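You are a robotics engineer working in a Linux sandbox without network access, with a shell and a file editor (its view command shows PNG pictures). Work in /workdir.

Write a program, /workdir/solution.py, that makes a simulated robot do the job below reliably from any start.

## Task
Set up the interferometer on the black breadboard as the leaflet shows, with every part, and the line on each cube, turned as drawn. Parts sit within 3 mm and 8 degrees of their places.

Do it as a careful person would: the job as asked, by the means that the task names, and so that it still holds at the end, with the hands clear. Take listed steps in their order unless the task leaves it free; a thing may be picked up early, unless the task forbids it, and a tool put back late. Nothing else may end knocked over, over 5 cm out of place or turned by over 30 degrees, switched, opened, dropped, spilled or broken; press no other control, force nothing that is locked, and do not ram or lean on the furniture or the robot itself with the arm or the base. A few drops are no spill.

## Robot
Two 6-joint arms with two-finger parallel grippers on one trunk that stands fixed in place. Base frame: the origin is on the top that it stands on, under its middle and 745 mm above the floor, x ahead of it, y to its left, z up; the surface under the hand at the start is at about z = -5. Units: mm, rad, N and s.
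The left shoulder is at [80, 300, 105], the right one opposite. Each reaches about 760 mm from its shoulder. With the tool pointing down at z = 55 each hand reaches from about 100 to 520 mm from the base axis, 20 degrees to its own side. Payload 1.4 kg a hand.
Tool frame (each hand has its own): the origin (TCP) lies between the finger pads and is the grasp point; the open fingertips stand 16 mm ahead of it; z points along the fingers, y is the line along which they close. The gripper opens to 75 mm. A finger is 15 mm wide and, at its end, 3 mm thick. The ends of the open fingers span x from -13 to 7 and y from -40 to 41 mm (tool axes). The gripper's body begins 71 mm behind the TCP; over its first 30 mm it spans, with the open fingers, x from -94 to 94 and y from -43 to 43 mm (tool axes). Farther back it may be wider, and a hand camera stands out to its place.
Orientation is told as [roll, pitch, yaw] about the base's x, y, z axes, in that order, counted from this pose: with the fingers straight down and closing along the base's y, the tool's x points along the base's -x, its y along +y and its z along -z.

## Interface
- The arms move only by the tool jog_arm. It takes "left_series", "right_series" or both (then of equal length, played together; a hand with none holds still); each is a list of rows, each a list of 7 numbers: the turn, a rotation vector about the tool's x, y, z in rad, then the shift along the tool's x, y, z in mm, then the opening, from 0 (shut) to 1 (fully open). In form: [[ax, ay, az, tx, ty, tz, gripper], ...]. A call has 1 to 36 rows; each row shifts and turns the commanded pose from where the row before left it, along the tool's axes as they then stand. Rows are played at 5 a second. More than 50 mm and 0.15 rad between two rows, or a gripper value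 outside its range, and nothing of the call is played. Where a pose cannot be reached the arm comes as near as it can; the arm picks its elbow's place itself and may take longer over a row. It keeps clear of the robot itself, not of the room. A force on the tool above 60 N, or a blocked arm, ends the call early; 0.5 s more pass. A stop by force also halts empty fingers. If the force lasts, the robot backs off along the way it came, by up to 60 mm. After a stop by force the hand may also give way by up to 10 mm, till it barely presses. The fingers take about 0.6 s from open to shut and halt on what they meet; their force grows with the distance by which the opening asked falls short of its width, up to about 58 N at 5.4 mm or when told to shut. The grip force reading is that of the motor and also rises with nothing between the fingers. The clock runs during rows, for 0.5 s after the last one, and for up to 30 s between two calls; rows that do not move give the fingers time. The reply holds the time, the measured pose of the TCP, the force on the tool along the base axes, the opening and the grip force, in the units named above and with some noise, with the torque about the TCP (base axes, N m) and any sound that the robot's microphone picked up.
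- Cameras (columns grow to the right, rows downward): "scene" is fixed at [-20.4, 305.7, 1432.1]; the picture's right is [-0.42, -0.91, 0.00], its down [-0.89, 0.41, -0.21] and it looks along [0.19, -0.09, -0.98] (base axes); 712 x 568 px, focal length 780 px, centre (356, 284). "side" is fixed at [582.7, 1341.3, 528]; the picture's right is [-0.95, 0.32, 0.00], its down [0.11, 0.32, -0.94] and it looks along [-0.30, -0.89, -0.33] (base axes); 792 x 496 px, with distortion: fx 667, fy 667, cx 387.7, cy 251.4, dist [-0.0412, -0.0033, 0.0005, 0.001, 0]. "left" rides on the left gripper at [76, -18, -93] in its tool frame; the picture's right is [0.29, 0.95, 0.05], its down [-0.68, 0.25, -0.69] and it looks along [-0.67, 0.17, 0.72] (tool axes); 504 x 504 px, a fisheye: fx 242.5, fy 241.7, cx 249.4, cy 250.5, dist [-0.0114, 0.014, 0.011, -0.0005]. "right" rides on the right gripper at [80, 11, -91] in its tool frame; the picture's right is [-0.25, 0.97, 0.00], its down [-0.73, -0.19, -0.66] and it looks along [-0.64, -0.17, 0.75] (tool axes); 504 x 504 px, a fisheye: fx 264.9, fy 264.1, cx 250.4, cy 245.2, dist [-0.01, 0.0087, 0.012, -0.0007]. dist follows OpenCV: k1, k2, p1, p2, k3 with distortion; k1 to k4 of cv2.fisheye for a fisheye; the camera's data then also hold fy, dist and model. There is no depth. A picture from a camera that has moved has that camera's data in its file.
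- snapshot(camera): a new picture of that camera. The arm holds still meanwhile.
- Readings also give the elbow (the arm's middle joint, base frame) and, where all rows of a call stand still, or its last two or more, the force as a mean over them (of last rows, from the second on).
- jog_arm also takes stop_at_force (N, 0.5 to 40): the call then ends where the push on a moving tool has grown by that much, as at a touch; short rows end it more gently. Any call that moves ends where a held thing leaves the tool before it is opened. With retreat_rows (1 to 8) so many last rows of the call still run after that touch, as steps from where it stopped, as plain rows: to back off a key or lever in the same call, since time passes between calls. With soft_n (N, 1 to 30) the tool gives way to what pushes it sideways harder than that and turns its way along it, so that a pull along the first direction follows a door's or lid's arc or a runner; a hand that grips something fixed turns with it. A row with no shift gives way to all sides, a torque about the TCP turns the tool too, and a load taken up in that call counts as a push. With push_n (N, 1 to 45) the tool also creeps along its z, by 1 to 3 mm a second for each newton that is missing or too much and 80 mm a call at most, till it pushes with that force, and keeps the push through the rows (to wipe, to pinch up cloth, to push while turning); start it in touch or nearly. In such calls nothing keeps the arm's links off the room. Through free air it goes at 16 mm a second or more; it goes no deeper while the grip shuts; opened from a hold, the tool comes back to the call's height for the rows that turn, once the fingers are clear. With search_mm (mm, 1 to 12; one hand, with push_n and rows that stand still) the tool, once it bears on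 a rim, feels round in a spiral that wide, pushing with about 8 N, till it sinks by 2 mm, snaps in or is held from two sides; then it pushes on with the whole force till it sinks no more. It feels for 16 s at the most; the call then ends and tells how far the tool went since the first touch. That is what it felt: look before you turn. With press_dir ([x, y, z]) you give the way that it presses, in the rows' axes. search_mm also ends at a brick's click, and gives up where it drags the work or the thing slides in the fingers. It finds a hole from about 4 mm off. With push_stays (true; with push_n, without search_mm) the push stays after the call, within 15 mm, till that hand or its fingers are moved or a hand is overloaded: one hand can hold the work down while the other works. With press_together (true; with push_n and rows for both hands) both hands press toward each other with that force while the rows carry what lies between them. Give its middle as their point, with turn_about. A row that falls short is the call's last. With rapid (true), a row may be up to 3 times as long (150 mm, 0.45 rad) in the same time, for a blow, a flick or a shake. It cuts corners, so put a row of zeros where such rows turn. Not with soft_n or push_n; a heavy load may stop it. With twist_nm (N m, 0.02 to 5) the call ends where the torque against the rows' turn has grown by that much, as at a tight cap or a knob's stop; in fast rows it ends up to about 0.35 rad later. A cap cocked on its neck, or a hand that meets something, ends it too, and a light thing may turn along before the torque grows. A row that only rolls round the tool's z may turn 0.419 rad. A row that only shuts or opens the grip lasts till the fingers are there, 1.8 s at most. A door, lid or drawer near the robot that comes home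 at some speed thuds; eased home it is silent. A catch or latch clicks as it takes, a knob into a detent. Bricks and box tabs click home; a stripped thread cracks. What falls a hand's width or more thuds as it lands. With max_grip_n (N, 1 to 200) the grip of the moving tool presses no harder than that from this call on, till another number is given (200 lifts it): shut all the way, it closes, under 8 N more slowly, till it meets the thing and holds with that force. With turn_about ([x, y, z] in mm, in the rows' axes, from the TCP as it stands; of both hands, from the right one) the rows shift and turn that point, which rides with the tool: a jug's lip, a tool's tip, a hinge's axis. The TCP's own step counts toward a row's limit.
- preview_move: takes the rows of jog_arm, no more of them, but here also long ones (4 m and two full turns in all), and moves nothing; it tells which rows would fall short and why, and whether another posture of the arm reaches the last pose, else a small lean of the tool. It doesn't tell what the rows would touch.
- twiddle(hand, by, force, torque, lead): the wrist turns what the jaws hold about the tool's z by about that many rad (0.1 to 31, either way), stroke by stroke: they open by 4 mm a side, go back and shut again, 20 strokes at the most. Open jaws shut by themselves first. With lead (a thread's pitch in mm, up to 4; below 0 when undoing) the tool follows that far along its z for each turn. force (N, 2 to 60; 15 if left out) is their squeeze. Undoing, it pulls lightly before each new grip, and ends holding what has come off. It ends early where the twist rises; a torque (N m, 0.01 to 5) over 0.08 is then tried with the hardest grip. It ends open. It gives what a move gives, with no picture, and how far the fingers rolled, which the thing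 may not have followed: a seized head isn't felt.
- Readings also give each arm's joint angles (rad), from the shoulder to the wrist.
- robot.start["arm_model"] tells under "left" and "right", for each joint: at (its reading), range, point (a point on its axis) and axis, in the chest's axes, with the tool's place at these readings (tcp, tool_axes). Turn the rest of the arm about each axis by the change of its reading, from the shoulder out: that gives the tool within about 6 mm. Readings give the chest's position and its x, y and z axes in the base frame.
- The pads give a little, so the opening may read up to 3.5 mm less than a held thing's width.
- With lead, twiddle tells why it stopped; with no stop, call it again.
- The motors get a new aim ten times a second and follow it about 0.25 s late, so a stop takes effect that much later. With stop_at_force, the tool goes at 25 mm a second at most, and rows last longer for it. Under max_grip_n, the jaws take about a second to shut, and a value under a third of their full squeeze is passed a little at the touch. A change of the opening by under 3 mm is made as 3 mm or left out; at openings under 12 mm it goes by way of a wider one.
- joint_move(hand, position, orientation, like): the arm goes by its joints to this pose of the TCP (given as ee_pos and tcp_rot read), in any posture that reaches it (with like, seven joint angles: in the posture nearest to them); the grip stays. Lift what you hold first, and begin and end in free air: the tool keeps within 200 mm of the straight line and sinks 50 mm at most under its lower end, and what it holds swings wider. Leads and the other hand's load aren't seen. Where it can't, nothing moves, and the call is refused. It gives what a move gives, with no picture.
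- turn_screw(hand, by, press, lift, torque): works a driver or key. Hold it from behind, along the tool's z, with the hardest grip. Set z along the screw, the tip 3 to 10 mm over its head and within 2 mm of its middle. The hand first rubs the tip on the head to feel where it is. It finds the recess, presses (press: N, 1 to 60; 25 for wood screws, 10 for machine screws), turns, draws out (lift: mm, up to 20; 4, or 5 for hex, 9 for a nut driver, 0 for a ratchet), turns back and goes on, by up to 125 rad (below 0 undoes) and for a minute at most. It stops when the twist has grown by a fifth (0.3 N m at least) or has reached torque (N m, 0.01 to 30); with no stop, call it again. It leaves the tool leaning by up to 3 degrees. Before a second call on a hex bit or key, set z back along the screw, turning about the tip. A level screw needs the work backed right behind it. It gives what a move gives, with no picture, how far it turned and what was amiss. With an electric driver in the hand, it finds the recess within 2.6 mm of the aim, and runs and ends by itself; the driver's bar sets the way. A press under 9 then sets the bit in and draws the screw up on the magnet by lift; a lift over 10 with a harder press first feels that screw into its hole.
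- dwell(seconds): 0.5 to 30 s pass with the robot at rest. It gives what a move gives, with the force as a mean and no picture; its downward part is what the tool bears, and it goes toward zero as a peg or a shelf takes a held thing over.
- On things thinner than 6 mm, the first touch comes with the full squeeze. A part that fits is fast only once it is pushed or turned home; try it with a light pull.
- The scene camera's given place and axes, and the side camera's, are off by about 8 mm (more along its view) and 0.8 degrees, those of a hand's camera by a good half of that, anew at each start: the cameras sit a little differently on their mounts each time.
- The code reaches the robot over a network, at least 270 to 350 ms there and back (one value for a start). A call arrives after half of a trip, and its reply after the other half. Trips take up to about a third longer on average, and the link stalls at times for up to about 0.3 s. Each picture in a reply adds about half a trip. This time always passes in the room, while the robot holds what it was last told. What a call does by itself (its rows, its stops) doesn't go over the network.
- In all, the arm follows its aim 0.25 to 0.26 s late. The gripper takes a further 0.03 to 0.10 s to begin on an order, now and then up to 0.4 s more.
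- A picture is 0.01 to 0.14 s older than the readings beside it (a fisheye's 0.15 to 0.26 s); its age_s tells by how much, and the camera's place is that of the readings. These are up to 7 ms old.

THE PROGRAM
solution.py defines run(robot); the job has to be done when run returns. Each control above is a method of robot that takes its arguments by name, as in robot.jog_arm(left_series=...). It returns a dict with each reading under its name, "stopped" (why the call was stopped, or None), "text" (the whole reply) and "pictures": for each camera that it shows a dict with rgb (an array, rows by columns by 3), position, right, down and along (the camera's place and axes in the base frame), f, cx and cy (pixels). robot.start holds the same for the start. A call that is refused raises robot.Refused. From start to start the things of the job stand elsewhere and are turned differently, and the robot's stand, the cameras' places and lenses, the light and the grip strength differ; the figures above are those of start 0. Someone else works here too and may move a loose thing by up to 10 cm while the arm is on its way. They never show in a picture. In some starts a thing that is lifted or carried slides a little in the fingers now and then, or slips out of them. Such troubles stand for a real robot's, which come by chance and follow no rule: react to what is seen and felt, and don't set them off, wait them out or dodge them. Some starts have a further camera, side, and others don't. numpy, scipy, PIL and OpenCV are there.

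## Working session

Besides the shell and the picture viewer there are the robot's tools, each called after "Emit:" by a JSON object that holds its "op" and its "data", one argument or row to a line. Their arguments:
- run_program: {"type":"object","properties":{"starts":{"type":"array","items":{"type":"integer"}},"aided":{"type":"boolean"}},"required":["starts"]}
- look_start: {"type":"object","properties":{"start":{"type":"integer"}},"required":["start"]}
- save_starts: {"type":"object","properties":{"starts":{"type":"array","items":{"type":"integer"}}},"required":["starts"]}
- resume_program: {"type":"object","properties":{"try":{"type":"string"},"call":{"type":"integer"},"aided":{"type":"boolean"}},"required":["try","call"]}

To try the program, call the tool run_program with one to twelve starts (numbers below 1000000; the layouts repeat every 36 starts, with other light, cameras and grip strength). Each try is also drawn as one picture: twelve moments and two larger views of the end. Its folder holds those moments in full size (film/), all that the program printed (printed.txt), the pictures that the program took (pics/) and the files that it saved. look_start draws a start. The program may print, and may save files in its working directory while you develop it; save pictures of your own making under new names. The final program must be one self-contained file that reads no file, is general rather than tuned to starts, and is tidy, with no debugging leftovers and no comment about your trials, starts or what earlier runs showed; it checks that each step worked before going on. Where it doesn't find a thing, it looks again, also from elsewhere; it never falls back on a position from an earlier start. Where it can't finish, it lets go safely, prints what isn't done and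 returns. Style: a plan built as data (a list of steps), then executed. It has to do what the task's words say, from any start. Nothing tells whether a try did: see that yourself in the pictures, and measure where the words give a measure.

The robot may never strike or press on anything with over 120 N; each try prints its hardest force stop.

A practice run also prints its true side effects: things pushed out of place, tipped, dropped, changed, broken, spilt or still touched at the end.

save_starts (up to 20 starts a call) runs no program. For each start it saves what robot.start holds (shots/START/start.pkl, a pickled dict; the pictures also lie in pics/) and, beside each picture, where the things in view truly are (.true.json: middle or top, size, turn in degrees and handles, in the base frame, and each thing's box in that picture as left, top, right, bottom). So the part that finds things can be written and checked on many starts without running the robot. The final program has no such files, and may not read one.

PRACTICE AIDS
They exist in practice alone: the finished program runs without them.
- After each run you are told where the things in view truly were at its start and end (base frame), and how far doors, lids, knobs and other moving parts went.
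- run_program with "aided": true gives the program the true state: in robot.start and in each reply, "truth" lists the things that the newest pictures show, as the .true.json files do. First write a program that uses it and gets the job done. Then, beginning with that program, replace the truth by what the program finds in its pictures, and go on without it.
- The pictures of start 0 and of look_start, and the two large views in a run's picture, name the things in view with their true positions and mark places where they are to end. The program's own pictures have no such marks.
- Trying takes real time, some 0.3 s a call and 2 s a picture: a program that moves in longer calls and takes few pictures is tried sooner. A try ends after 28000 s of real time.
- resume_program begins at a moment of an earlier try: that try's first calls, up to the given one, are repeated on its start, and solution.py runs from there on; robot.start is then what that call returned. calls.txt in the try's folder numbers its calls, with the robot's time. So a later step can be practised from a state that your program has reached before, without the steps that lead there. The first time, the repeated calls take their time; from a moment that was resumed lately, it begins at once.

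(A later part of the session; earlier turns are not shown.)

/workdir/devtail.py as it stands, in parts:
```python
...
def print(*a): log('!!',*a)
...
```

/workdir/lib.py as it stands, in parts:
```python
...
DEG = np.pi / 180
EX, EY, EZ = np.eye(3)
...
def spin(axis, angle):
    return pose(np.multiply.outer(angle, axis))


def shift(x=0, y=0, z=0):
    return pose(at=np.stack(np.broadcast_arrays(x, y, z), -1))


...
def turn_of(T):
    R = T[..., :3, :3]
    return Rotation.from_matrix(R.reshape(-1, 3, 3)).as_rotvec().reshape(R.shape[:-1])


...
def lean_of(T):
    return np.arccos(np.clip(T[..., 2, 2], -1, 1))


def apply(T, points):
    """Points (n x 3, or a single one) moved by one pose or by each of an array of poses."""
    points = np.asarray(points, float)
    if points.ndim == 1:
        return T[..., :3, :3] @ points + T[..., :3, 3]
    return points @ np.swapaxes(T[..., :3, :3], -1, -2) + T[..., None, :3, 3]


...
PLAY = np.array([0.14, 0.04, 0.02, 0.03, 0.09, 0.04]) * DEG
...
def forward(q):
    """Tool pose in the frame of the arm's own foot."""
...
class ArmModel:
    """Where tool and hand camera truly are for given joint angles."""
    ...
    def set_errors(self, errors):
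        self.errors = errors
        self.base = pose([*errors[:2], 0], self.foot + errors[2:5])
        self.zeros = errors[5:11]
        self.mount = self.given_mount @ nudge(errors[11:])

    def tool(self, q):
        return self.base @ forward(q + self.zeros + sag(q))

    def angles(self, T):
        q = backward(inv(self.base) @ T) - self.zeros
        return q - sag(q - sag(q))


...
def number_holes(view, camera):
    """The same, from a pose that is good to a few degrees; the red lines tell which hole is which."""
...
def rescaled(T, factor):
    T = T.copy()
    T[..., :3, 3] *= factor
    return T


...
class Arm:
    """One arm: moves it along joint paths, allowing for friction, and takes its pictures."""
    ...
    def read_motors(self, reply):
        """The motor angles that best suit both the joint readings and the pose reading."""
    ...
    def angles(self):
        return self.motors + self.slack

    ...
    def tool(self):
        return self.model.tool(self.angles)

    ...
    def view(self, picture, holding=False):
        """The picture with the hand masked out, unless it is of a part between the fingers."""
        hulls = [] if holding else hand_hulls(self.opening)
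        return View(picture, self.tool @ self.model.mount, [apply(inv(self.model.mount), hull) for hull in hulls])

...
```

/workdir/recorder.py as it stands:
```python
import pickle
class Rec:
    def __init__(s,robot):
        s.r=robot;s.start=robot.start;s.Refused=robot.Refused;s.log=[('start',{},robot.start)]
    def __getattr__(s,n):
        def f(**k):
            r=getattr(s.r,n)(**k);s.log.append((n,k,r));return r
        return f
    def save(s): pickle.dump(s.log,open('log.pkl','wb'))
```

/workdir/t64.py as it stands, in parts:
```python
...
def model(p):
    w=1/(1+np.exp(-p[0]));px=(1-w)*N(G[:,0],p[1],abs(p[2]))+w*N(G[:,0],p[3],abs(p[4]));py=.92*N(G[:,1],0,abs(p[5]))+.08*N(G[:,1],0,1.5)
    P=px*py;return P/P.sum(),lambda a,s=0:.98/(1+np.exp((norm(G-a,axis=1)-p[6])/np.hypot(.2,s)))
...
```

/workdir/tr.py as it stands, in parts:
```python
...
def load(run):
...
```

View /workdir/v/a.png

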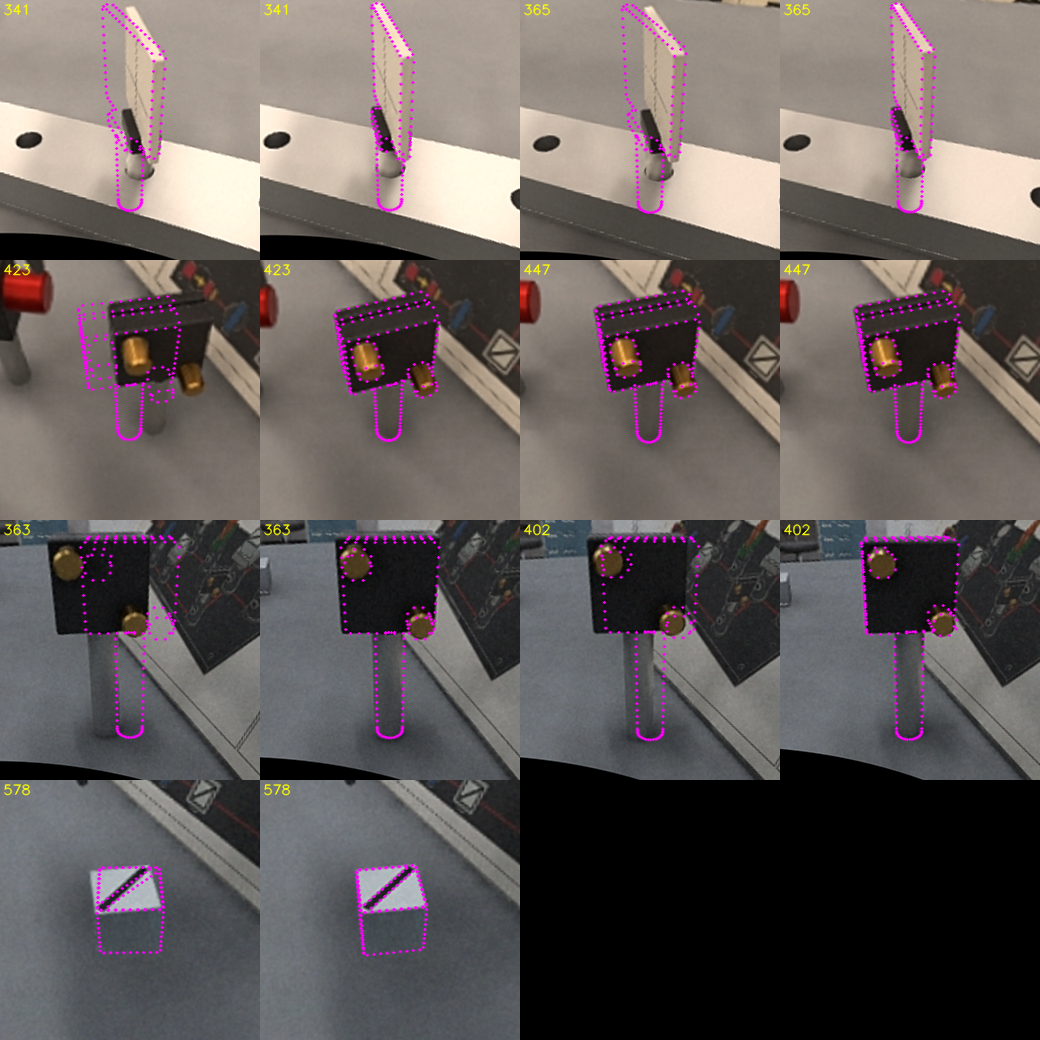

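```bash
cd /workdir; ls runs/0[234]*/log.pkl | wc -l; cat > t85.py <<'E'
from tr import *
import glob,os
rows=[]
for f in sorted(glob.glob('runs/0[234]*/dump.pkl')):
    run=f.split('/')[1]
    if not os.path.exists(f'runs/{run}/log.txt'): continue
    D=pickle.load(open(f,'rb'));L=open(f'runs/{run}/log.txt').read().splitlines()
    before={int(l.split()[0]):('left' if ' left ' in L[k-1] else 'right') for k,l in enumerate(L) if ' look ' in l and '==' in L[k-1]}
    for d in D['dump']:
        if d['f']=='fit_near' and d['i'] in before and lean_of(d['fit'])<.2:
            h=before[d['i']];m=ArmModel([60,300 if h=='left' else -300,105],np.eye(4));m.set_errors(D['errors'][h])
            q=m.angles(d['tools'][h]);off=(d['fit']-d['args'][0])[:3,3]
            rows.append((run,d['i'],d['kind'],h,q,apply(spin(EZ,-q[0]),off),m.zeros))
pickle.dump(rows,open('b/looks.pkl','wb'))
rows.sort(key=lambda r:-norm(r[5]))
print(len(rows),np.percentile([norm(r[5]) for r in rows],[50,75,90,95]))
for r in rows[:32]: print(r[0],r[1],r[2][:6],r[3][0],np.round(r[4]/DEG),np.round(r[5][:2],1),np.round(r[6]/DEG,1))
E
python3 t85.py
```

```text
47
662 [0.95 1.58 2.47 3.14]
034_start70 609 cube r [ 30.  53. -49.  67.  14. -35.] [-6.4  6.6] [ 2.2 -0.2 -1.7 -4.   0.3  1.4]
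034_start70 578 cube r [ 30.  53. -50.  68.  14. -35.] [-4.6  7.6] [ 2.2 -0.2 -1.7 -4.   0.3  1.4]
026_start49 324 laser r [ 11.  34. -27.  84.  32. -89.] [-7.4  3.5] [ 2.6  0.6 -1.3 -6.3 -2.1  0.6]
022_start51 423 mirror r [ 21.  45. -52.  82.  10. -36.] [6.7 4.4] [-0.7  0.1  0.1  4.8 -1.6 -3. ]
024_start45 346 platfo r [  3.  50. -51.  69.  33. -60.] [6.8 1.6] [ 0.3  0.4 -1.   4.9  0.3 -0.3]
034_start70 402 mirror r [ 36.  58. -49.  25.  33. -18.] [-4.   5.6] [ 2.2 -0.2 -1.7 -4.   0.3  1.4]
022_start51 341 screen r [ 54.  46. -47.  56.  44. -50.] [ 3.8 -5.5] [-0.7  0.1  0.1  4.8 -1.6 -3. ]
022_start51 447 mirror r [ 20.  38. -38.  71.  14. -36.] [ 6.3 -1.8] [-0.7  0.1  0.1  4.8 -1.6 -3. ]
022_start51 365 screen r [ 54.  46. -46.  57.  44. -50.] [ 3.4 -4.9] [-0.7  0.1  0.1  4.8 -1.6 -3. ]
026_start54 345 mirror l [-122.  -31.   35.   73.   10.  -33.] [2.2 5.3] [-3.   0.  -0.9 -3.4  0.5 -1.7]
022_start63 555 cube l [-30. -38.  50.  74.   0. -86.] [ 1.4 -5.5] [-0.  -0.2 -0.8  5.2 -0.9  2.3]
020_start22 164 platfo l [ -1. -29.  40.  82. -30.  95.] [ 0.8 -5.6] [ 1.   0.4 -0.3  1.2  0.2 -0.3]
022_start63 304 screen l [ 46.  47. -47.  66.  48. -74.] [ 1.3 -5.3] [-0.  -0.2 -0.8  5.2 -0.9  2.3]
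039_start572 749 plate l [ 19.  60. -59.  45. -20.  21.] [-2.6  4.7] [-0.6  0.2 -0.8 -1.6  0.4 -2. ]
029_start57 454 cube r [22.  9. 15. 54. -2. 14.] [-1.  -5.2] [ 0.4  0.2 -0.7  0.6 -0.3 -0.3]
022_start51 494 laser r [ 37.  39. -40.  80. -27.  84.] [5.3 0.7] [-0.7  0.1  0.1  4.8 -1.6 -3. ]
020_start7 396 platfo l [14. 27. -9. 32. -2.  2.] [-4.9 -0.8] [-1.4  0.4 -1.  -1.5  1.5 -0.8]
032_start16 597 plate r [-34. -28.  41.  60.  -8.  19.] [4.7 0.4] [ 3.5 -0.4 -1.3 -3.8 -1.5  2.6]
022_start50 351 cube l [-36.  37. -25.  66.   3.  -6.] [-2.4 -3.9] [-0.1  0.1 -0.3 -0.6 -1.4 -0.1]
034_start102 318 trap r [ 57.  53. -53.  44. -18.  17.] [-4.1  1.8] [ 1.  -0.1 -0.3 -0.2 -1.1  1.4]
032_start16 220 platfo r [ 25.  25. -14.  80.  15. -95.] [ 0.8 -4.2] [ 3.5 -0.4 -1.3 -3.8 -1.5  2.6]
034_start70 299 trap l [-40.  22. -16.  61.  12. -26.] [3.1 2.8] [ 2.6  0.2 -0.3  1.   0.1 -4.8]
034_start124 279 trap r [ 66.  48. -48.  52.   9.  -9.] [-2.9 -2.8] [ 3.6 -0.1 -1.9 -3.3 -1.6  1.9]
022_start63 330 screen l [ 43.  51. -49.  75.  32.  97.] [ 3.6 -1.7] [-0.  -0.2 -0.8  5.2 -0.9  2.3]
023_start68 698 plate l [ 19.  61. -61.  47. -22.  23.] [ 3.8 -0.9] [-0.4  0.1 -0.8 -1.6  0.3 -2.3]
033_start69 192 mirror r [  9.   6.   9.  39. -13.  21.] [-2.3  3.1] [-0.7  0.9  0.1  0.7  0.9 -2. ]
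025_start49 3193 plate l [-48.  41. -22.  29. -37.  30.] [-3.7 -0.9] [ 0.1  0.7 -0.3 -2.1  0.1  1.1]
034_start70 363 mirror r [ 36.  60. -57.  32.  30. -21.] [-3.4  1.2] [ 2.2 -0.2 -1.7 -4.   0.3  1.4]
024_start41 438 laser r [ 35.  44. -42.  53.   7.  -8.] [-2.5  2.5] [-0.1  0.8 -0.3 -1.4  0.3  0.5]
032_start61 251 plate  l [  3.  24. -11.  82. -34. 109.] [1.2 3.2] [-0.6 -0.4 -1.4  3.6  4.1  0.2]
021_start22 349 lens l [-15. -18.  26.  71.   5. -27.] [ 3.2 -0.9] [ 1.   0.4 -0.3  1.2  0.2 -0.3]
025_start52 613 cube r [ 19.  31. -17.  66.  -9.  36.] [1.7 2.8] [ 3.6 -0.3 -1.7 -3.4 -1.6  2.3]
```

```bash
cd /workdir && cat > t86.py <<'E'
from tr import *
import sys
for run in sys.argv[1:]:
    L=pickle.load(open(f'runs/{run}/log.pkl','rb'));D=pickle.load(open(f'runs/{run}/dump.pkl','rb'))
    class R: start=L[0][2]
    arms={h:Arm(R,h) for h in D['errors']};B,s=D['board'],D['size'];out=[]
    for h,a in arms.items(): a.model.set_errors(D['errors'][h])
    for i,(n,k,r) in enumerate(L):
        for h,a in arms.items():
            if n=='jog_arm' and h+'_series' in k:
                m=a.read_motors(r);a.slack=np.clip(a.slack-(m-a.motors),-PLAY,PLAY);a.motors=m;a.opening=r[h+'_opening']
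            if n=='snapshot' and k['camera']==h:
                v=a.view(r['pictures'][h]);seen=number_holes(v,rescaled(inv(B)@v.T,1/s))
                out.append((i,h,a.angles,seen))
    pickle.dump((out,B,s,D['errors'],{h:a.model.given_mount for h,a in arms.items()}),open(f'b/sight_{run}.pkl','wb'))
    del L
E
cat > t87.py <<'E'
from tr import *
import sys
run,hand=sys.argv[1:3]
out,B,s,E,M=pickle.load(open(f'b/sight_{run}.pkl','rb'))
m=ArmModel([60,300 if hand=='left' else -300,105],M[hand]);m.set_errors(E[hand]);print(run,s,B[:3,3].round(1),np.round(E[hand][11:]/np.r_[[DEG]*3,1,1,1],1))
for i,h,q,seen in out:
    if h!=hand: continue
    if not seen:
        if i<95: print(i,np.round(q/DEG),'none')
        continue
    C=B@rescaled(seen.camera,s);P=m.tool(q)@m.mount
    print(i,np.round(q/DEG).astype(int),seen.holes,np.round((C-P)[:3,3],1),np.round(turn_of(C@inv(P))/DEG,1))
E
python3 t86.py 022_start51 & python3 t86.py 034_start70; wait; python3 t87.py 022_start51 right; python3 t87.py 034_start70 right
```

```text
022_start51 0.974393749109505 [293.9 -55.6   7.7] [-0.4  0.3  0.2  1.1 -1.1  1.6]
50 [  20   16  -18   76   28 -103] 60 [ 0.3 -0.4 -0.1] [ 0.1 -0.1 -0.1]
53 [ 75   7 -11  79  -7 -83] 69 [-2.   0.5 -0.7] [-0.3 -0.2  0.1]
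56 [ 56 -22  37  25 -14 -82] 57 [1.4 1.  0.1] [-0.1  0.3  0.1]
59 [ 76 -25  34  84 -33 -46] 37 [-0.3  0.1  0.5] [-0.1  0.  -0.1]
62 [ -2 -38  36  56  31 -42] 56 [ 0.3  0.3 -0. ] [-0.1 -0.1 -0. ]
65 [ 76  35 -40  84 -22 -31] 53 [0.4 0.5 0.7] [-0.1  0.  -0. ]
68 [ 31  -6   6  60  -4 -10] 64 [-0.6  0.5  0. ] [ 0.  -0.1  0.1]
71 [ -8 -43  33  74   4  26] 32 [-0.2  0.6 -0.1] [-0.1 -0.  -0.3]
74 [ 63 -30  38  44 -43  34] 53 [-0.1 -0.2 -0. ] [ 0.   0.1 -0.1]
77 [-58 -38  39  69  49  43] 38 [-3.4 -2.3  1.5] [ 0.1  0.5 -0. ]
80 [ 39  42 -57  81  28  49] 64 [-12.9  -2.1  -0.2] [0.1 0.3 0.4]
83 [ -5  12 -12  86  31  60] 69 [ 1.1 -0.1 -0.4] [ 0.1 -0.  -0. ]
86 [ 35 -36  33  45  14  84] 64 [ 0.2  0.2 -0.1] [-0.1 -0.  -0.1]
89 [ 59  23 -25  77 -26  93] 68 [-0.2 -0.1  0.2] [ 0.  -0.2  0. ]
92 [-127.   -7.    3.   84.   -4.   28.] none
223 [ 45   2  14  53 -16  49] 56 [ 1.  -0.4 -0.1] [ 0.   0.1 -0.2]
229 [ 44   2  15  51 -15  47] 55 [-0.4  0.6  0. ] [0.1 0.1 0.1]
239 [ 45   3  13  53 -16  48] 57 [-0.2  0.4  0.1] [0.1 0.1 0.1]
270 [ 46  20 -14  70  -7  53] 67 [ 0.1 -0.3  0.6] [ 0.1 -0.1  0. ]
275 [ 47  20 -11  69  -7  54] 65 [-0.5  0.3  0.6] [ 0.1 -0.1  0.1]
278 [ 27  13  -3  69  13 -56] 50 [ 0.3 -1.6 -0.5] [-0.  -0.1 -0.2]
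291 [ 27  13  -3  70  12 -58] 50 [ 0.1 -0.1  0.3] [ 0.  -0.3  0.1]
301 [49 -7 27 24 -2  9] 40 [0.7 0.1 0.8] [ 0.   0.  -0.1]
349 [ 32  17 -19  80   5  -9] 59 [-0.4 -0.2  0.6] [-0.  -0.1 -0.1]
404 [ 63  15  -7  60  10 -18] 39 [ -3.4 -48.6   1.1] [-0.1  0.1  0.2]
408 [ 63  16  -5  57   9 -18] 40 [ -3.5 -48.2   0.8] [-0.   0.1  0.2]
411 [ 22 -11  22  58  -6  27] 33 [ 0.5 -0.5 -0.1] [-0.  -0.  -0.3]
420 [ 20 -10  22  58  -5  26] 33 [-0.3  0.1 -0.2] [ 0.1 -0.1  0.1]
431 [  15   -6   14   67   28 -104] 36 [ 1.1 -0.2 -0.4] [ 0.1 -0.   0. ]
437 [ 39  33 -40  82   5  28] 70 [-2.3 -0.8 -0.2] [-0.  -0.   0.1]
456 [ 46 -18  27  59   0   6] 38 [0.1 0.3 0. ] [0.1 0.2 0.1]
467 [ 45 -18  24  61   0   6] 41 [-0.3  0.2  0.2] [0.1 0.1 0. ]
477 [ 64  20 -12  70 -14  71] 44 [-0.7 -0.2 -0.7] [-0.  -0.   0.2]
491 [ 64  19 -13  70 -13  69] 51 [-0.7 -0.1  0.1] [-0.  -0.   0.2]
537 [ 63  16  -6  44  15 -17] 28 [ -5.1 -72.6   1. ] [-0.   0.1  0.2]
549 [ 44   1  12  55 -15  48] 52 [ 0.1  0.  -0. ] [ 0.1  0.  -0. ]
557 [ 45   1   7  59 -15  48] 55 [-0.4  0.3  0.7] [0.1 0.  0.1]
568 [27  9  8 67  4 33] 52 [ 0.4 -0.2 -0.3] [-0.1 -0.  -0. ]
576 [26  9  1 74  4 32] 62 [ 0.2  0.4 -0.5] [ 0.  -0.3  0.1]
588 [ 62  19  -6  72   4 -22] 44 [ 0.4 -0.1  0.3] [-0.   0.3  0.2]
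598 [ 61  21 -15  81   6 -24] 48 [0.7 0.9 0.6] [ 0.1 -0.   0.1]
610 [40 -2  2 63  7 33] 62 [-0.3  0.  -0. ] [-0.  -0.1  0. ]
613 [ 46   3  -3  78  18 -70] 52 [0.8 0.4 0.3] [-0.1  0.1  0.2]
034_start70 1.0150033684010247 [331.8 156.6   6.1] [-0.   0.2  0.1  1.4  1.9 -4. ]
51 [ 55  -8  18  35  27 -98] 51 [-0.4  0.3 -0.5] [ 0.1  0.1 -0.2]
54 [ 59  25 -36  82  15 -86] 66 [-0.1  0.5 -0.6] [-0.  -0.  -0.1]
57 [ 72  -1   8  53 -38 -56] 52 [ 1.1 -0.   0.4] [-0.1  0.1 -0. ]
60 [ 64.  19.  -5.  28.  21. -47.] none
63 [ 70  46 -58  69   3 -24] 43 [-0.4 -0.2  0.8] [-0.   0.1 -0.1]
66 [ 38 -12  23  33  20 -15] 54 [ 0.3 -0.3 -0.2] [0.2 0.1 0. ]
69 [ 57  11 -12  67   7  -9] 62 [-0.4  0.1  0.2] [-0.1  0.  -0. ]
72 [ 9 10 -8 74 28 22] 67 [-0.1 -0.2  0.1] [-0.1 -0.1  0.1]
75 [ 50  -9  16  38 -20  37] 39 [-0.2 -0.1 -0.2] [-0.  -0.1 -0. ]
78 [ 71  32 -33  57 -32  40] 60 [-0.3 -0.3 -0.2] [ 0.1 -0.1 -0. ]
81 [ 13 -18  29  36  32  51] 61 [-0.2  0.1 -0. ] [-0.  -0.1  0.1]
84 [ 45  39 -46  73  22  75] 72 [ 4.5  0.4 -1.4] [-0.1 -0.1 -0.2]
87 [27 16 -8 41 14 88] 50 [1.1 0.4 0.4] [-0.   0.1  0.1]
90 [ 54  -7  15  55 -25 101] 45 [-0.2  0.2  0.4] [-0.   0.1  0.1]
119 [ 72 -34  33  81  20 -24] 24 [ 3.5 -0.7  1.3] [0.1 0.8 0.2]
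230 [ 45  21  -3  49  22 -36] 46 [ 0.9 -1.3 -0.3] [-0.  -0.  -0.1]
241 [ 45  22  -7  51  22 -37] 48 [-0.  -0.6 -0.2] [ 0.1 -0.   0. ]
276 [ 48  40 -40  77 -24  49] 30 [-2.3  0.4 -0.5] [-0.1 -0.1  0.3]
282 [ 48  42 -44  79 -25  49] 29 [-0.2 -0.7 -0.7] [-0.1 -0.  -0. ]
294 [ 48  45 -52  83 -24  49] 28 [ 5.3 -0.3 -1.5] [-0.1  0.2 -0.2]
377 [ 47  21 -20  66  -1  36] 62 [-0.3 -0.1 -0.4] [ 0. -0.  0.]
410 [ 66  26   3   7 -36  22] 15 [-0.5 -1.6  1. ] [-0.  -0.1  0.1]
452 [ 67  27   4   3 -37  20] 13 [-0.3 -1.6  0.7] [-0.1  0.   0.1]
458 [ 66  27   3   5 -36  20] 16 [-0.4 -1.5  0.4] [-0.1 -0.1  0.1]
467 [ 66  27   3   5 -36  20] 15 [-0.2 -2.1  0.5] [-0.2 -0.   0. ]
484 [ 66  26   5   2 -37  20] 14 [-0.8 -1.6  0.5] [-0.2  0.   0.2]
490 [ 67  27   4   4 -37  21] 14 [-0.1 -1.8  0.8] [-0.1 -0.  -0. ]
503 [ 67  27   4   4 -37  21] 13 [-0.1 -1.7  0.7] [-0.1 -0.1  0.1]
547 [ 60  46 -48  81 -33  60] 50 [-2.6  0.9 -0.1] [ 0.2 -0.1  0.3]
557 [ 60  44 -47  78 -34  61] 51 [-0.2 -0.  -0.2] [-0.1 -0.3 -0. ]
560 [24  2 25 57 -4 21] 18 [ 0.1 -1.8 -1.4] [ 0.1  0.  -0.1]
564 [23  3 27 54 -5 21] 15 [-0.6 -1.1 -0.7] [-0.   0.1  0.1]
567 [ 49  43 -43  86   8 -37] 37 [-0.6  0.3 -1. ] [ 0.1 -0.1  0.4]
575 [ 49  35 -35  78   8 -37] 39 [ 0.3 -0.2  0. ] [-0.  -0.1  0.1]
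578 [ 30  53 -50  68  14 -35] 22 [11.2 -2.1 -3.4] [ 0.1  0.1 -0.5]
609 [ 30  53 -49  67  14 -35] 22 [ 9.7 -0.3 -2.9] [ 0.   0.1 -0.1]
614 [ 31  61 -62  77  13 -34] 23 [16.1 -1.4 -3.7] [-0.2  0.2 -0.4]
624 [72 -9 36 45 -7 12] 14 [-1.8 -0.9  0. ] [-0.2  0.2  0. ]
```

```bash
cd /workdir && (python3 t86.py 026_start49 022_start63 & python3 t86.py 024_start45 032_start16; wait); cat > t88.py <<'E'
from tr import *
import sys
for run,hand in (('022_start51','right'),('034_start70','right'),('026_start49','right'),('024_start45','right'),('022_start63','left'),('032_start16','right')):
    out,B,s,E,M=pickle.load(open(f'b/sight_{run}.pkl','rb'))
    m=ArmModel([60,300 if hand=='left' else -300,105],M[hand]);m.set_errors(E[hand]);print(run,np.round(m.zeros/DEG,1),np.round(E[hand][:2]/DEG,1))
    rows=[]
    for i,h,q,seen in out:
        if h!=hand or not seen: continue
        C=B@rescaled(seen.camera,s)@inv(m.mount);P=m.tool(q);N=shift(*m.foot)@forward(q)
        if norm((C-P)[:3,3])<23: rows.append((i,N[:3,3],q,(C-P)[:3,3],(P-N)[:3,3],(C-N)[:3,3]))
    rows.sort(key=lambda r:-norm(r[3]))
    rest=sorted(rows[5:],key=lambda r:-norm(r[4]))[:4]
    for r in rows[:5]+rest: print('  ',r[0],r[1].round(),np.round(r[2]/DEG).astype(int),'resid',r[3].round(1),'model-read',r[4].round(1),'%.1f'%norm(r[4]),'true-read',r[5].round(1),'%.1f'%norm(r[5]))
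E
python3 t88.py
```

```text
022_start51 [-0.7  0.1  0.1  4.8 -1.6 -3. ] [-0.2 -1.1]
   80 [363.  79. 226.] [ 39  42 -57  81  28  49] resid [-13.6  -1.5  -0.6] model-read [ -7.1 -17.4 -13. ] 22.9 true-read [-20.7 -19.  -13.6] 31.2
   77 [ 251. -332.  207.] [-58 -38  39  69  49  43] resid [-4.1 -2.1  0.9] model-read [-13.4   9.3  -8.2] 18.2 true-read [-17.6   7.2  -7.3] 20.3
   437 [366.  -9. 171.] [ 39  33 -40  82   5  28] resid [-2.3 -0.7 -0.2] model-read [-10.7 -22.1  -4.8] 25.0 true-read [-13.1 -22.8  -4.9] 26.7
   53 [210.  19. 221.] [ 75   7 -11  79  -7 -83] resid [-1.6 -0.  -1.1] model-read [  1.6 -19.6  -6.1] 20.6 true-read [ -0.  -19.7  -7.2] 20.9
   278 [ 373. -139.  133.] [ 27  13  -3  69  13 -56] resid [ 0.6 -1.7 -0.5] model-read [-14.8 -18.2  -2. ] 23.6 true-read [-14.2 -19.9  -2.6] 24.6
   301 [309. -11. 141.] [49 -7 27 24 -2  9] resid [ 0.8 -0.1  0.8] model-read [ -5.6 -22.9 -16.1] 28.6 true-read [ -4.8 -23.1 -15.3] 28.1
   229 [316. -70. 118.] [ 44   2  15  51 -15  47] resid [-0.5  0.9 -0.2] model-read [-11.6 -24.4  -6.7] 27.8 true-read [-12.1 -23.5  -6.9] 27.3
   223 [311. -66. 122.] [ 45   2  14  53 -16  49] resid [ 0.8 -0.8 -0.3] model-read [-11.1 -24.5  -6.6] 27.7 true-read [-10.3 -25.4  -6.9] 28.2
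   239 [315. -69. 124.] [ 45   3  13  53 -16  48] resid [-0.3  0.6 -0.2] model-read [-11.5 -24.4  -6.3] 27.7 true-read [-11.8 -23.7  -6.6] 27.3
034_start70 [ 2.2 -0.2 -1.7 -4.   0.3  1.4] [-0.1 -0.4]
   614 [498. -19.  59.] [ 31  61 -62  77  13 -34] resid [16.7 -2.1 -4.2] model-read [ 3.9 26.8  5.2] 27.6 true-read [20.6 24.7  1. ] 32.2
   578 [506. -23.  74.] [ 30  53 -50  68  14 -35] resid [11.9 -2.7 -3.4] model-read [ 4.1 26.9  7. ] 28.1 true-read [16.1 24.3  3.6] 29.3
   609 [509. -27.  69.] [ 30  53 -49  67  14 -35] resid [ 9.9 -0.5 -2.9] model-read [ 4.5 26.9  6.9] 28.1 true-read [14.3 26.4  4. ] 30.3
   294 [403.  25. 142.] [ 48  45 -52  83 -24  49] resid [ 5.  -0.9 -1.9] model-read [-1.5 28.6  5.5] 29.2 true-read [ 3.5 27.8  3.6] 28.2
   84 [340. 124. 203.] [ 45  39 -46  73  22  75] resid [ 4.7 -0.  -1.3] model-read [-6.4 22.1  9.7] 25.0 true-read [-1.7 22.1  8.5] 23.7
   467 [357. 157. 115.] [ 66  27   3   5 -36  20] resid [-0.2 -1.9  0.4] model-read [-14.2  24.5  14.6] 31.8 true-read [-14.4  22.6  15. ] 30.7
   484 [355. 156. 114.] [ 66  26   5   2 -37  20] resid [-0.9 -1.2  0.4] model-read [-14.2  24.2  15. ] 31.8 true-read [-15.2  23.1  15.4] 31.6
   452 [353. 157. 113.] [ 67  27   4   3 -37  20] resid [-0.4 -1.3  0.6] model-read [-14.3  24.3  14.8] 31.8 true-read [-14.7  22.9  15.4] 31.3
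   458 [354. 157. 113.] [ 66  27   3   5 -36  20] resid [-0.5 -1.2  0.5] model-read [-14.2  24.5  14.5] 31.8 true-read [-14.7  23.2  15.1] 31.3
026_start49 [ 2.6  0.6 -1.3 -6.3 -2.1  0.6] [ 0.5 -1.1]
   84 [341. 126. 204.] [ 45  40 -47  73  22  76] resid [12.4 -0.6 -4.3] model-read [ 0.2 28.2  8.9] 29.6 true-read [12.6 27.6  4.6] 30.7
   504 [127.  51.  60.] [ 85  24  -1  71 -27  86] resid [ 0.1 -1.3 -1.4] model-read [-8.4 33.3  1.2] 34.4 true-read [-8.2 32.1 -0.2] 33.1
   63 [305.   3. 200.] [ 51  -9  19  30   8 -27] resid [ 0.9 -0.8 -0.7] model-read [ 1.5 24.6 23.9] 34.3 true-read [ 2.4 23.8 23.2] 33.3
   334 [234.  78. 112.] [ 70  33 -25  78 -25  68] resid [-1.3  0.4 -0.1] model-read [-3.6 34.6  4.5] 35.1 true-read [-4.9 35.   4.5] 35.6
   51 [266.  56. 216.] [ 55  -8  17  36  28 -98] resid [1.3 0.3 0.1] model-read [-2.  22.9 23.7] 33.0 true-read [-0.7 23.2 23.8] 33.3
   75 [281. 156. 183.] [ 71  32 -33  57 -31  40] resid [ 0.1 -0.5  0.2] model-read [-11.2  31.6  15.4] 36.9 true-read [-11.1  31.1  15.6] 36.5
   87 [310.  53. 177.] [ 59  24 -25  77 -25  93] resid [-0.1  0.5 -0.1] model-read [ 0.8 33.5 13.1] 36.0 true-read [ 0.6 34.  13. ] 36.4
   60 [322. 180. 206.] [ 74  33 -26  37 -34 -48] resid [ 0.8 -0.7  0.8] model-read [-16.9  25.9  17.7] 35.6 true-read [-16.2  25.2  18.4] 35.2
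   66 [253. 200. 180.] [ 70  47 -61  70   3 -24] resid [ 0.2 -0.4  0.5] model-read [-11.2  31.4  12.3] 35.5 true-read [-11.   31.   12.8] 35.3
024_start45 [ 0.3  0.4 -1.   4.9  0.3 -0.3] [-0.  -1.1]
   275 [410.  18. 132.] [ 40  24 -12  46  12 -19] resid [  1.4 -22.8  -0.4] model-read [-16.1  -9.1  -6.8] 19.7 true-read [-14.7 -31.9  -7.2] 35.9
   75 [364.  80. 230.] [ 38  42 -58  81  29  49] resid [-2.6 -1.3 -0.4] model-read [-15.6  -6.8  -5.2] 17.8 true-read [-18.2  -8.1  -5.6] 20.6
   741 [ 183. -332.  181.] [-38 -41  29  81  20 -10] resid [-0.4 -1.9 -0.9] model-read [-16.2  13.2   0.3] 20.9 true-read [-16.6  11.3  -0.6] 20.1
   744 [ 231. -229.  164.] [  1 -14  21  83  14  41] resid [ 1.7 -0.5 -0.2] model-read [-19.2   1.6   6.8] 20.5 true-read [-17.5   1.1   6.7] 18.8
   84 [ 411. -197.  202.] [ 2 10 -8 74 18 70] resid [ 0.7 -1.1 -1. ] model-read [-19.    2.2   1. ] 19.1 true-read [-18.2   1.2   0.1] 18.3
   51 [266.  57. 216.] [ 55  -8  18  35  28 -98] resid [0.1 0.3 0.1] model-read [-11.4  -8.6 -13.8] 19.9 true-read [-11.3  -8.3 -13.7] 19.6
   69 [265. -75. 217.] [46 -7  2 66 -1 14] resid [-0.2  0.7  0.7] model-read [-16.1 -10.9  -3.9] 19.8 true-read [-16.3 -10.2  -3.2] 19.5
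   747 [288.  54. 187.] [ 52  18 -18  65   4  44] resid [0.1 0.3 0.5] model-read [-14.6 -12.   -5.7] 19.8 true-read [-14.5 -11.6  -5.1] 19.3
   284 [213. 139. 133.] [ 76  33 -29  70 -28  70] resid [ 0.2  0.3 -0.7] model-read [ -8.1 -16.6  -6.9] 19.7 true-read [ -7.9 -16.3  -7.7] 19.6
022_start63 [-0.  -0.2 -0.8  5.2 -0.9  2.3] [-0.  -0.7]
   335 [374. 749. 126.] [ 42  59 -63  81  31  96] resid [-10.3   0.4   0. ] model-read [ -9.5 -11.8  -6.4] 16.4 true-read [-19.8 -11.4  -6.4] 23.8
   573 [391. 702. 166.] [ 37  52 -59  80  31  72] resid [-9.7  0.6  0.1] model-read [-11.3 -10.3  -4.9] 16.1 true-read [-21.   -9.8  -4.7] 23.6
   33 [364. 678. 224.] [ 39  42 -57  81  28  49] resid [-5.3 -1.8  0.1] model-read [-12.7 -10.8  -4.9] 17.3 true-read [-18.  -12.6  -4.8] 22.4
   330 [358. 745. 140.] [ 43  51 -49  75  32  97] resid [-3.6 -1.   1.3] model-read [ -9.2 -11.6  -6.7] 16.3 true-read [-12.8 -12.7  -5.4] 18.8
   58 [-33. 410. 183.] [ 91 -37  31  83  26  29] resid [-3.1  0.8  1.4] model-read [  0.4 -18.6  -1.2] 18.6 true-read [ -2.7 -17.8   0.2] 18.0
   9 [202. 487. 189.] [ 50 -22  18  77  19 -94] resid [-0.4  0.3 -0.1] model-read [-13.5 -19.5  -3.7] 24.1 true-read [-13.9 -19.2  -3.8] 24.0
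   15 [285. 679. 216.] [ 59  25 -36  81  16 -86] resid [ 0.8 -0.5  0.5] model-read [-10.4 -20.5  -6. ] 23.7 true-read [ -9.6 -21.   -5.6] 23.8
   516 [426. 356.  93.] [   7   18    0   70   19 -102] resid [ 0.2 -1.3 -1.5] model-read [-22.6  -5.9   2.4] 23.5 true-read [-22.4  -7.2   0.8] 23.6
   520 [425. 355.  81.] [   7   18    3   67   19 -101] resid [ 0.9 -1.1 -1.3] model-read [-22.5  -5.9   2.3] 23.4 true-read [-21.6  -7.    1. ] 22.7
032_start16 [ 3.5 -0.4 -1.3 -3.8 -1.5  2.6] [-0.3 -0.5]
   134 [ -20. -144.  186.] [ 66 -34  39  77  45  37] resid [5.8 3.9 5.3] model-read [-3.3  6.7 -0.3] 7.5 true-read [ 2.5 10.6  5. ] 11.9
   75 [ 196. -165.  207.] [ 79 -40  32  68 -48  38] resid [6.9 1.2 0.5] model-read [-5.9 19.9 12.3] 24.1 true-read [ 1.  21.1 12.7] 24.7
   78 [ 249. -333.  207.] [-59 -39  39  68  49  43] resid [ 5.5 -2.5  0.1] model-read [ 7.  -1.6  6. ] 9.4 true-read [12.5 -4.1  6.1] 14.5
   579 [ 130. -159.   67.] [ 77 -19  44  69   2 -74] resid [-2.6 -0.6 -1. ] model-read [-1.7 19.1  3.6] 19.5 true-read [-4.4 18.5  2.5] 19.1
   128 [ 333. -420.  145.] [ -7  10   3  82 -16 -74] resid [ 1.   1.8 -2. ] model-read [21.6 11.6  6.6] 25.4 true-read [22.6 13.4  4.6] 26.6
   66 [339.  -9. 169.] [ 58  32 -33  82 -31   1] resid [-0.8  0.7 -0.1] model-read [-9.9 29.1  3.2] 30.9 true-read [-10.7  29.8   3.2] 31.8
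   84 [338. 126. 204.] [ 45  38 -45  72  23  76] resid [-0.5 -0.7  0.6] model-read [-13.5  25.9   5.5] 29.7 true-read [-14.   25.2   6.1] 29.5
   347 [224.   1. 140.] [ 68  15  -6  77 -28  71] resid [-0.7 -0.3 -0.6] model-read [-9.7 26.3  4.5] 28.4 true-read [-10.5  26.    3.9] 28.3
   356 [225.   2. 142.] [ 68  14  -5  76 -28  70] resid [-1.7 -0.3  0. ] model-read [-9.7 26.3  4.8] 28.4 true-read [-11.4  26.    4.9] 28.8
```

```bash
cd /workdir && ls && cmp solution.py final_041.py && wc -l solution.py src/*.py && cat build.sh
```

```text
afit.py
b
bfit.py
boards.pkl
brief.sh
build.sh
cam.py
crops.py
dev.py
devtail.py
dimfit.py
droptail.py
e2.py
e3.py
e4.py
e5.py
e6.py
e7.py
e8.py
e9.py
ed.py
ends.txt
ends_035.txt
final_035.py
final_041.py
judge.py
kin.py
lf.py
lib.py
lib016.py
pics
probe.py
recorder.py
res.pkl
runs
sg20.pkl
sg24.pkl
shots
solution.py
src
src_010
src_015
src_016
src_019a
src_021
src_033
src_034
src_041
st.py
start0
t1.py
t10.py
t11.py
t12.py
t13.py
t14.py
t15.py
t16.py
t17.py
t18.py
t19.py
t2.py
t20.py
t21.py
t22.py
t23.py
t24.py
t25.py
t26.py
t27.py
t28.py
t29.py
t3.py
t30.py
t31.py
t32.py
t33.py
t34.py
t35.py
t36.py
t37.py
t4.py
t40.py
t41.py
t42.py
t43.py
t44.py
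t45.py
t46.py
t47.py
t48.py
t49.py
t5.py
t50.py
t51.py
t52.py
t53.py
t54.py
t55.py
t56.py
t57.py
t58.py
t59.py
t6.py
t60.py
t61.py
t62.py
t63.py
t64.py
t65.py
t66.py
t67.py
t68.py
t69.py
t7.py
t70.py
t71.py
t72.py
t73.py
t74.py
t75.py
t76.py
t77.py
t78.py
t79.py
t8.py
t80.py
t81.py
t82.py
t83.py
t84.py
t85.py
t86.py
t87.py
t88.py
t9.py
tab.py
tr.py
turntail.py
v
vw.py
w20.pkl
w24.pkl
world.py
  2193 solution.py
    95 src/a_geometry.py
   139 src/b_shapes.py
    55 src/b_shapes_kit.py
    98 src/c_kinematics.py
    42 src/c_kinematics_hand.py
   145 src/d_camera.py
   192 src/e_board.py
   109 src/f_match.py
   102 src/g_room.py
   130 src/g_search.py
   238 src/h_arm.py
   382 src/i_bench.py
   155 src/j_route.py
   168 src/k_carry.py
   155 src/l_plan.py
  4398 total
#!/bin/bash
# lib.py = all modules; solution.py = lib + dev tails, or (no arguments) the final file without log lines
cd /workdir; cat src/*.py > lib.py
if [ -n "$1" ]; then cat lib.py recorder.py "$@" > solution.py; else grep -v '^ *log(' lib.py > solution.py; fi
```

```bash
cd /workdir && cat src/k_carry.py
```

```text
# ---------------------------------------------------------------- carrying a part

GRIP_FORCE = 45
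# Where a part is aimed in each try to get it in: away from the camera, and sideways.
AIMS = np.array([(-0.5, 0), (1, 0), (-1.8, 0), (-3.2, 0), (-1, 1), (-1, -1), (2.3, 0), (0.5, 1), (0.5, -1), (-4.7, 0),
                 (-3, 1.5), (-3, -1.5), (3.7, 0), (-6.3, 0), (2, 1.5), (2, -1.5), (-1, 2.5), (-1, -2.5)])


def down_of(tool):
    """The turn about the tool's y from its z to the way that things slide between its fingers."""
    return np.arctan2(-tool[2, 0], -tool[2, 2])


class Carry:
    """One part is taken by one hand and put into a berth."""

    def __init__(self, bench, route, grip):
        self.bench, self.route, self.part, self.size = bench, route, route.part, bench.size
        self.grip, self.arm, self.tool, self.width = grip, grip.arm, grip.tool, grip.width
        self.kind, self.name = self.part.kind, self.part.kind.name
        self.down, self.refused = down_of(self.part.pose @ self.tool), []

    @property
    def held(self):
        """The part's pose while it is in the hand."""
        return self.arm.tool @ inv(self.tool)

    @property
    def touched(self):
        """The part itself, and those that it wouldn't go into and may have turned."""
        return [self.part] + [part for part in self.bench.parts if part is not self.part
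                              and any(norm((part.pose - berth.pose)[:2, 3]) < 15 for berth in self.refused)]

    def locate(self, view, reach):
        """Measure the part where it is believed to be."""
        found = Part(self.kind, fit_near(self.kind, self.size, [view], self.part.pose, reach))
        log("look", self.bench.presence(found, [view]), inv(self.part.pose) @ found.pose)
        if self.bench.presence(found, [view]) < 1:
            raise Lost(f"the {self.name} isn't where it was expected")
        self.part.pose = found.pose

    def approach(self):
        """Bring the open hand over the part; tells whether it had a way there."""
        arm, room = self.arm, self.bench.room()
        self.bench.park(room, but=arm)
        goal = arm.model.angles(self.part.pose @ self.tool)
        arm.asked_opening = self.grip.opening
        try:
            arm.travel(room, arm.raised(goal, 55), onward=[goal])
        except NoWay:
            return False
        return True

    def take(self):
        arm, part = self.arm, self.part
        self.locate(arm.look(), 6)
        goal = part.pose @ self.tool
        above = arm.lifted(goal, LIFT)
        self.bench.failed_grips.append(goal)
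        arm.follow([*arm.straight(arm.tool, above, 8), *arm.straight(above, goal, 4)])
        log("down", inv(goal) @ arm.tool)
        gap = (inv(goal) @ arm.tool)[:3, 3]
        if norm(gap / (2, 0.8, 2)) > 1 and norm(gap) < 14:
            arm.trim(0.7)
            arm.come_down(np.zeros(3), goal[:3, 3], 1)
        if norm((arm.tool - goal)[:3, 3]) > 6:
            raise Trouble(f"something is in the way of the hand at the {self.name}")
        arm.set_opening(0, max_grip_n=GRIP_FORCE)
        log("closed", arm.opening - self.width, inv(goal) @ arm.tool)
        if self.route.anyhow:
            self.width = arm.opening
        if not max(self.width - 4.5, 1) < arm.opening < self.width + 2.5:
            raise Lost(f"the fingers didn't close on the {self.name}")
        self.bench.failed_grips.pop()
        self.tool = inv(part.pose) @ arm.tool @ shift(y=(inv(arm.tool) @ goal)[1, 3])
        arm.glide(arm.lifted(arm.tool, LIFT))
        self.check_hold(1)

    def check_grip(self):
        if self.arm.opening < max(self.width - 5, 1):
            raise Lost(f"the {self.name} has slipped out of the fingers")

    def check_hold(self, leeway):
        """Measure how the part sits in the fingers; returns the view."""
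        arm = self.arm
        self.check_grip()
        view, down = arm.look(holding=True), down_of(arm.tool)
        downs = np.linspace(down, self.down, 1 + int(abs(down - self.down) / 0.3))
        T = fit_held(self.kind, self.size, view.at(arm.model.mount), inv(self.tool), downs, leeway)
        log("held", [10 * outline_match(self.kind.shape, self.size, x, [view.at(arm.model.mount)]) for x in (inv(self.tool), T)], T @ self.tool, (arm.tool @ T - self.held)[:3, 3])
        self.tool, self.down = inv(T), down
        arm.load = apply(T, self.size * np.vstack(self.kind.shape.outlines)[::3])
        return view

    def hover(self, berth, aim):
        """Bring the part over the berth and measure it there; returns the target as the arm reckons it."""
        arm, over = self.arm, shift(z=berth.depth + HOVER) @ berth.pose
        if norm((self.held - over)[:3, 3]) > 15 or norm(turn_of(inv(self.held) @ over)) > 0.2:
            arm.travel(self.route.room, arm.model.angles(over @ self.tool), [arm.model.angles(berth.pose @ self.tool)])
        view = self.check_hold(0.1)
        away = unit((over - view.T)[:3, 3] * (1, 1, 0))
        return pose(at=aim @ np.array([away, np.cross(EZ, away)])) @ inv(self.bench.drift(view)) @ berth.pose

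    def insert(self, target, rim):
        """Lower the part's foot past the rim to the target; tells whether it went all the way."""
        arm, foot, place = self.arm, inv(self.tool)[:3, 3], target[:3, 3].copy()
        arm.glide(shift(z=rim + 11) @ target @ self.tool)
        arm.come_down(foot, place + (rim + 2.5) * EZ, 0.55 if rim else 3)
        log("over", (self.held - target)[:3, 3] - rim * EZ, turn_of(self.held @ inv(target)) / DEG)
        for height in np.unique(np.maximum([rim - 7, rim - 15, -3], -3))[::-1]:
            arm.glide(arm.bringing(foot, place + height * EZ), 2)
            offset = self.held[:3, 3] - place
            log("lower", height, offset)
            if offset[2] > max(height + 4.5, 0.38 * rim, rim - 12) or norm(offset[:2]) > 5:
                return not rim
            place[:2] += offset[:2]
        return True

    def put(self, berth):
        """Try to get the part into a berth; tells whether it is in."""
        for aim in AIMS * (1, 1 if self.part.has_post else 0.6):
            target = self.hover(berth, aim)
            if self.insert(target, berth.depth):
                return True
            log("MISS")
            self.arm.relax()
            self.arm.glide(shift(z=berth.depth + HOVER - (self.held - target)[2, 3]) @ self.arm.tool)
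        return False

    def deliver(self):
        """Put the part into the best berth that takes it, or else back where it was."""
        for _ in range(6):
            berths = [berth for berth in self.route.best_berths(self.grip, self.tool)
                      if all(norm((berth.pose - other.pose)[:3, 3]) > 1 for other in self.refused)]
            for berth in berths[:1]:
                log("berth", berth.price, berth.depth)
                try:
                    if self.put(berth):
                        self.part.pose = berth.pose
                        return
                except Trouble as trouble:
                    self.check_grip()
                    print(f"While carrying the {self.name}: {trouble}.")
                self.refused.append(berth)
            self.route.allow_detours()
        self.bench.failed_grips.append(self.part.pose @ self.grip.tool)
        self.put(present_berth(self.bench, self.part))
        raise Trouble(f"there is no place to put the {self.name}")

    def let_go(self):
        arm = self.arm
        arm.relax()
        arm.set_opening(self.grip.opening)
        arm.load = np.zeros((0, 3))
        if arm.tool[2, 3] < self.bench.table + PART_HEIGHT + 20:
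            arm.rise(50)

    def complete(self):
        """With the hand over the part: take it, deliver it and see that it stays."""
        try:
            self.take()
            self.deliver()
        finally:
            self.let_go()
        view = self.arm.look()
        self.locate(view.at(self.bench.drift(view) @ view.T), 3)
```

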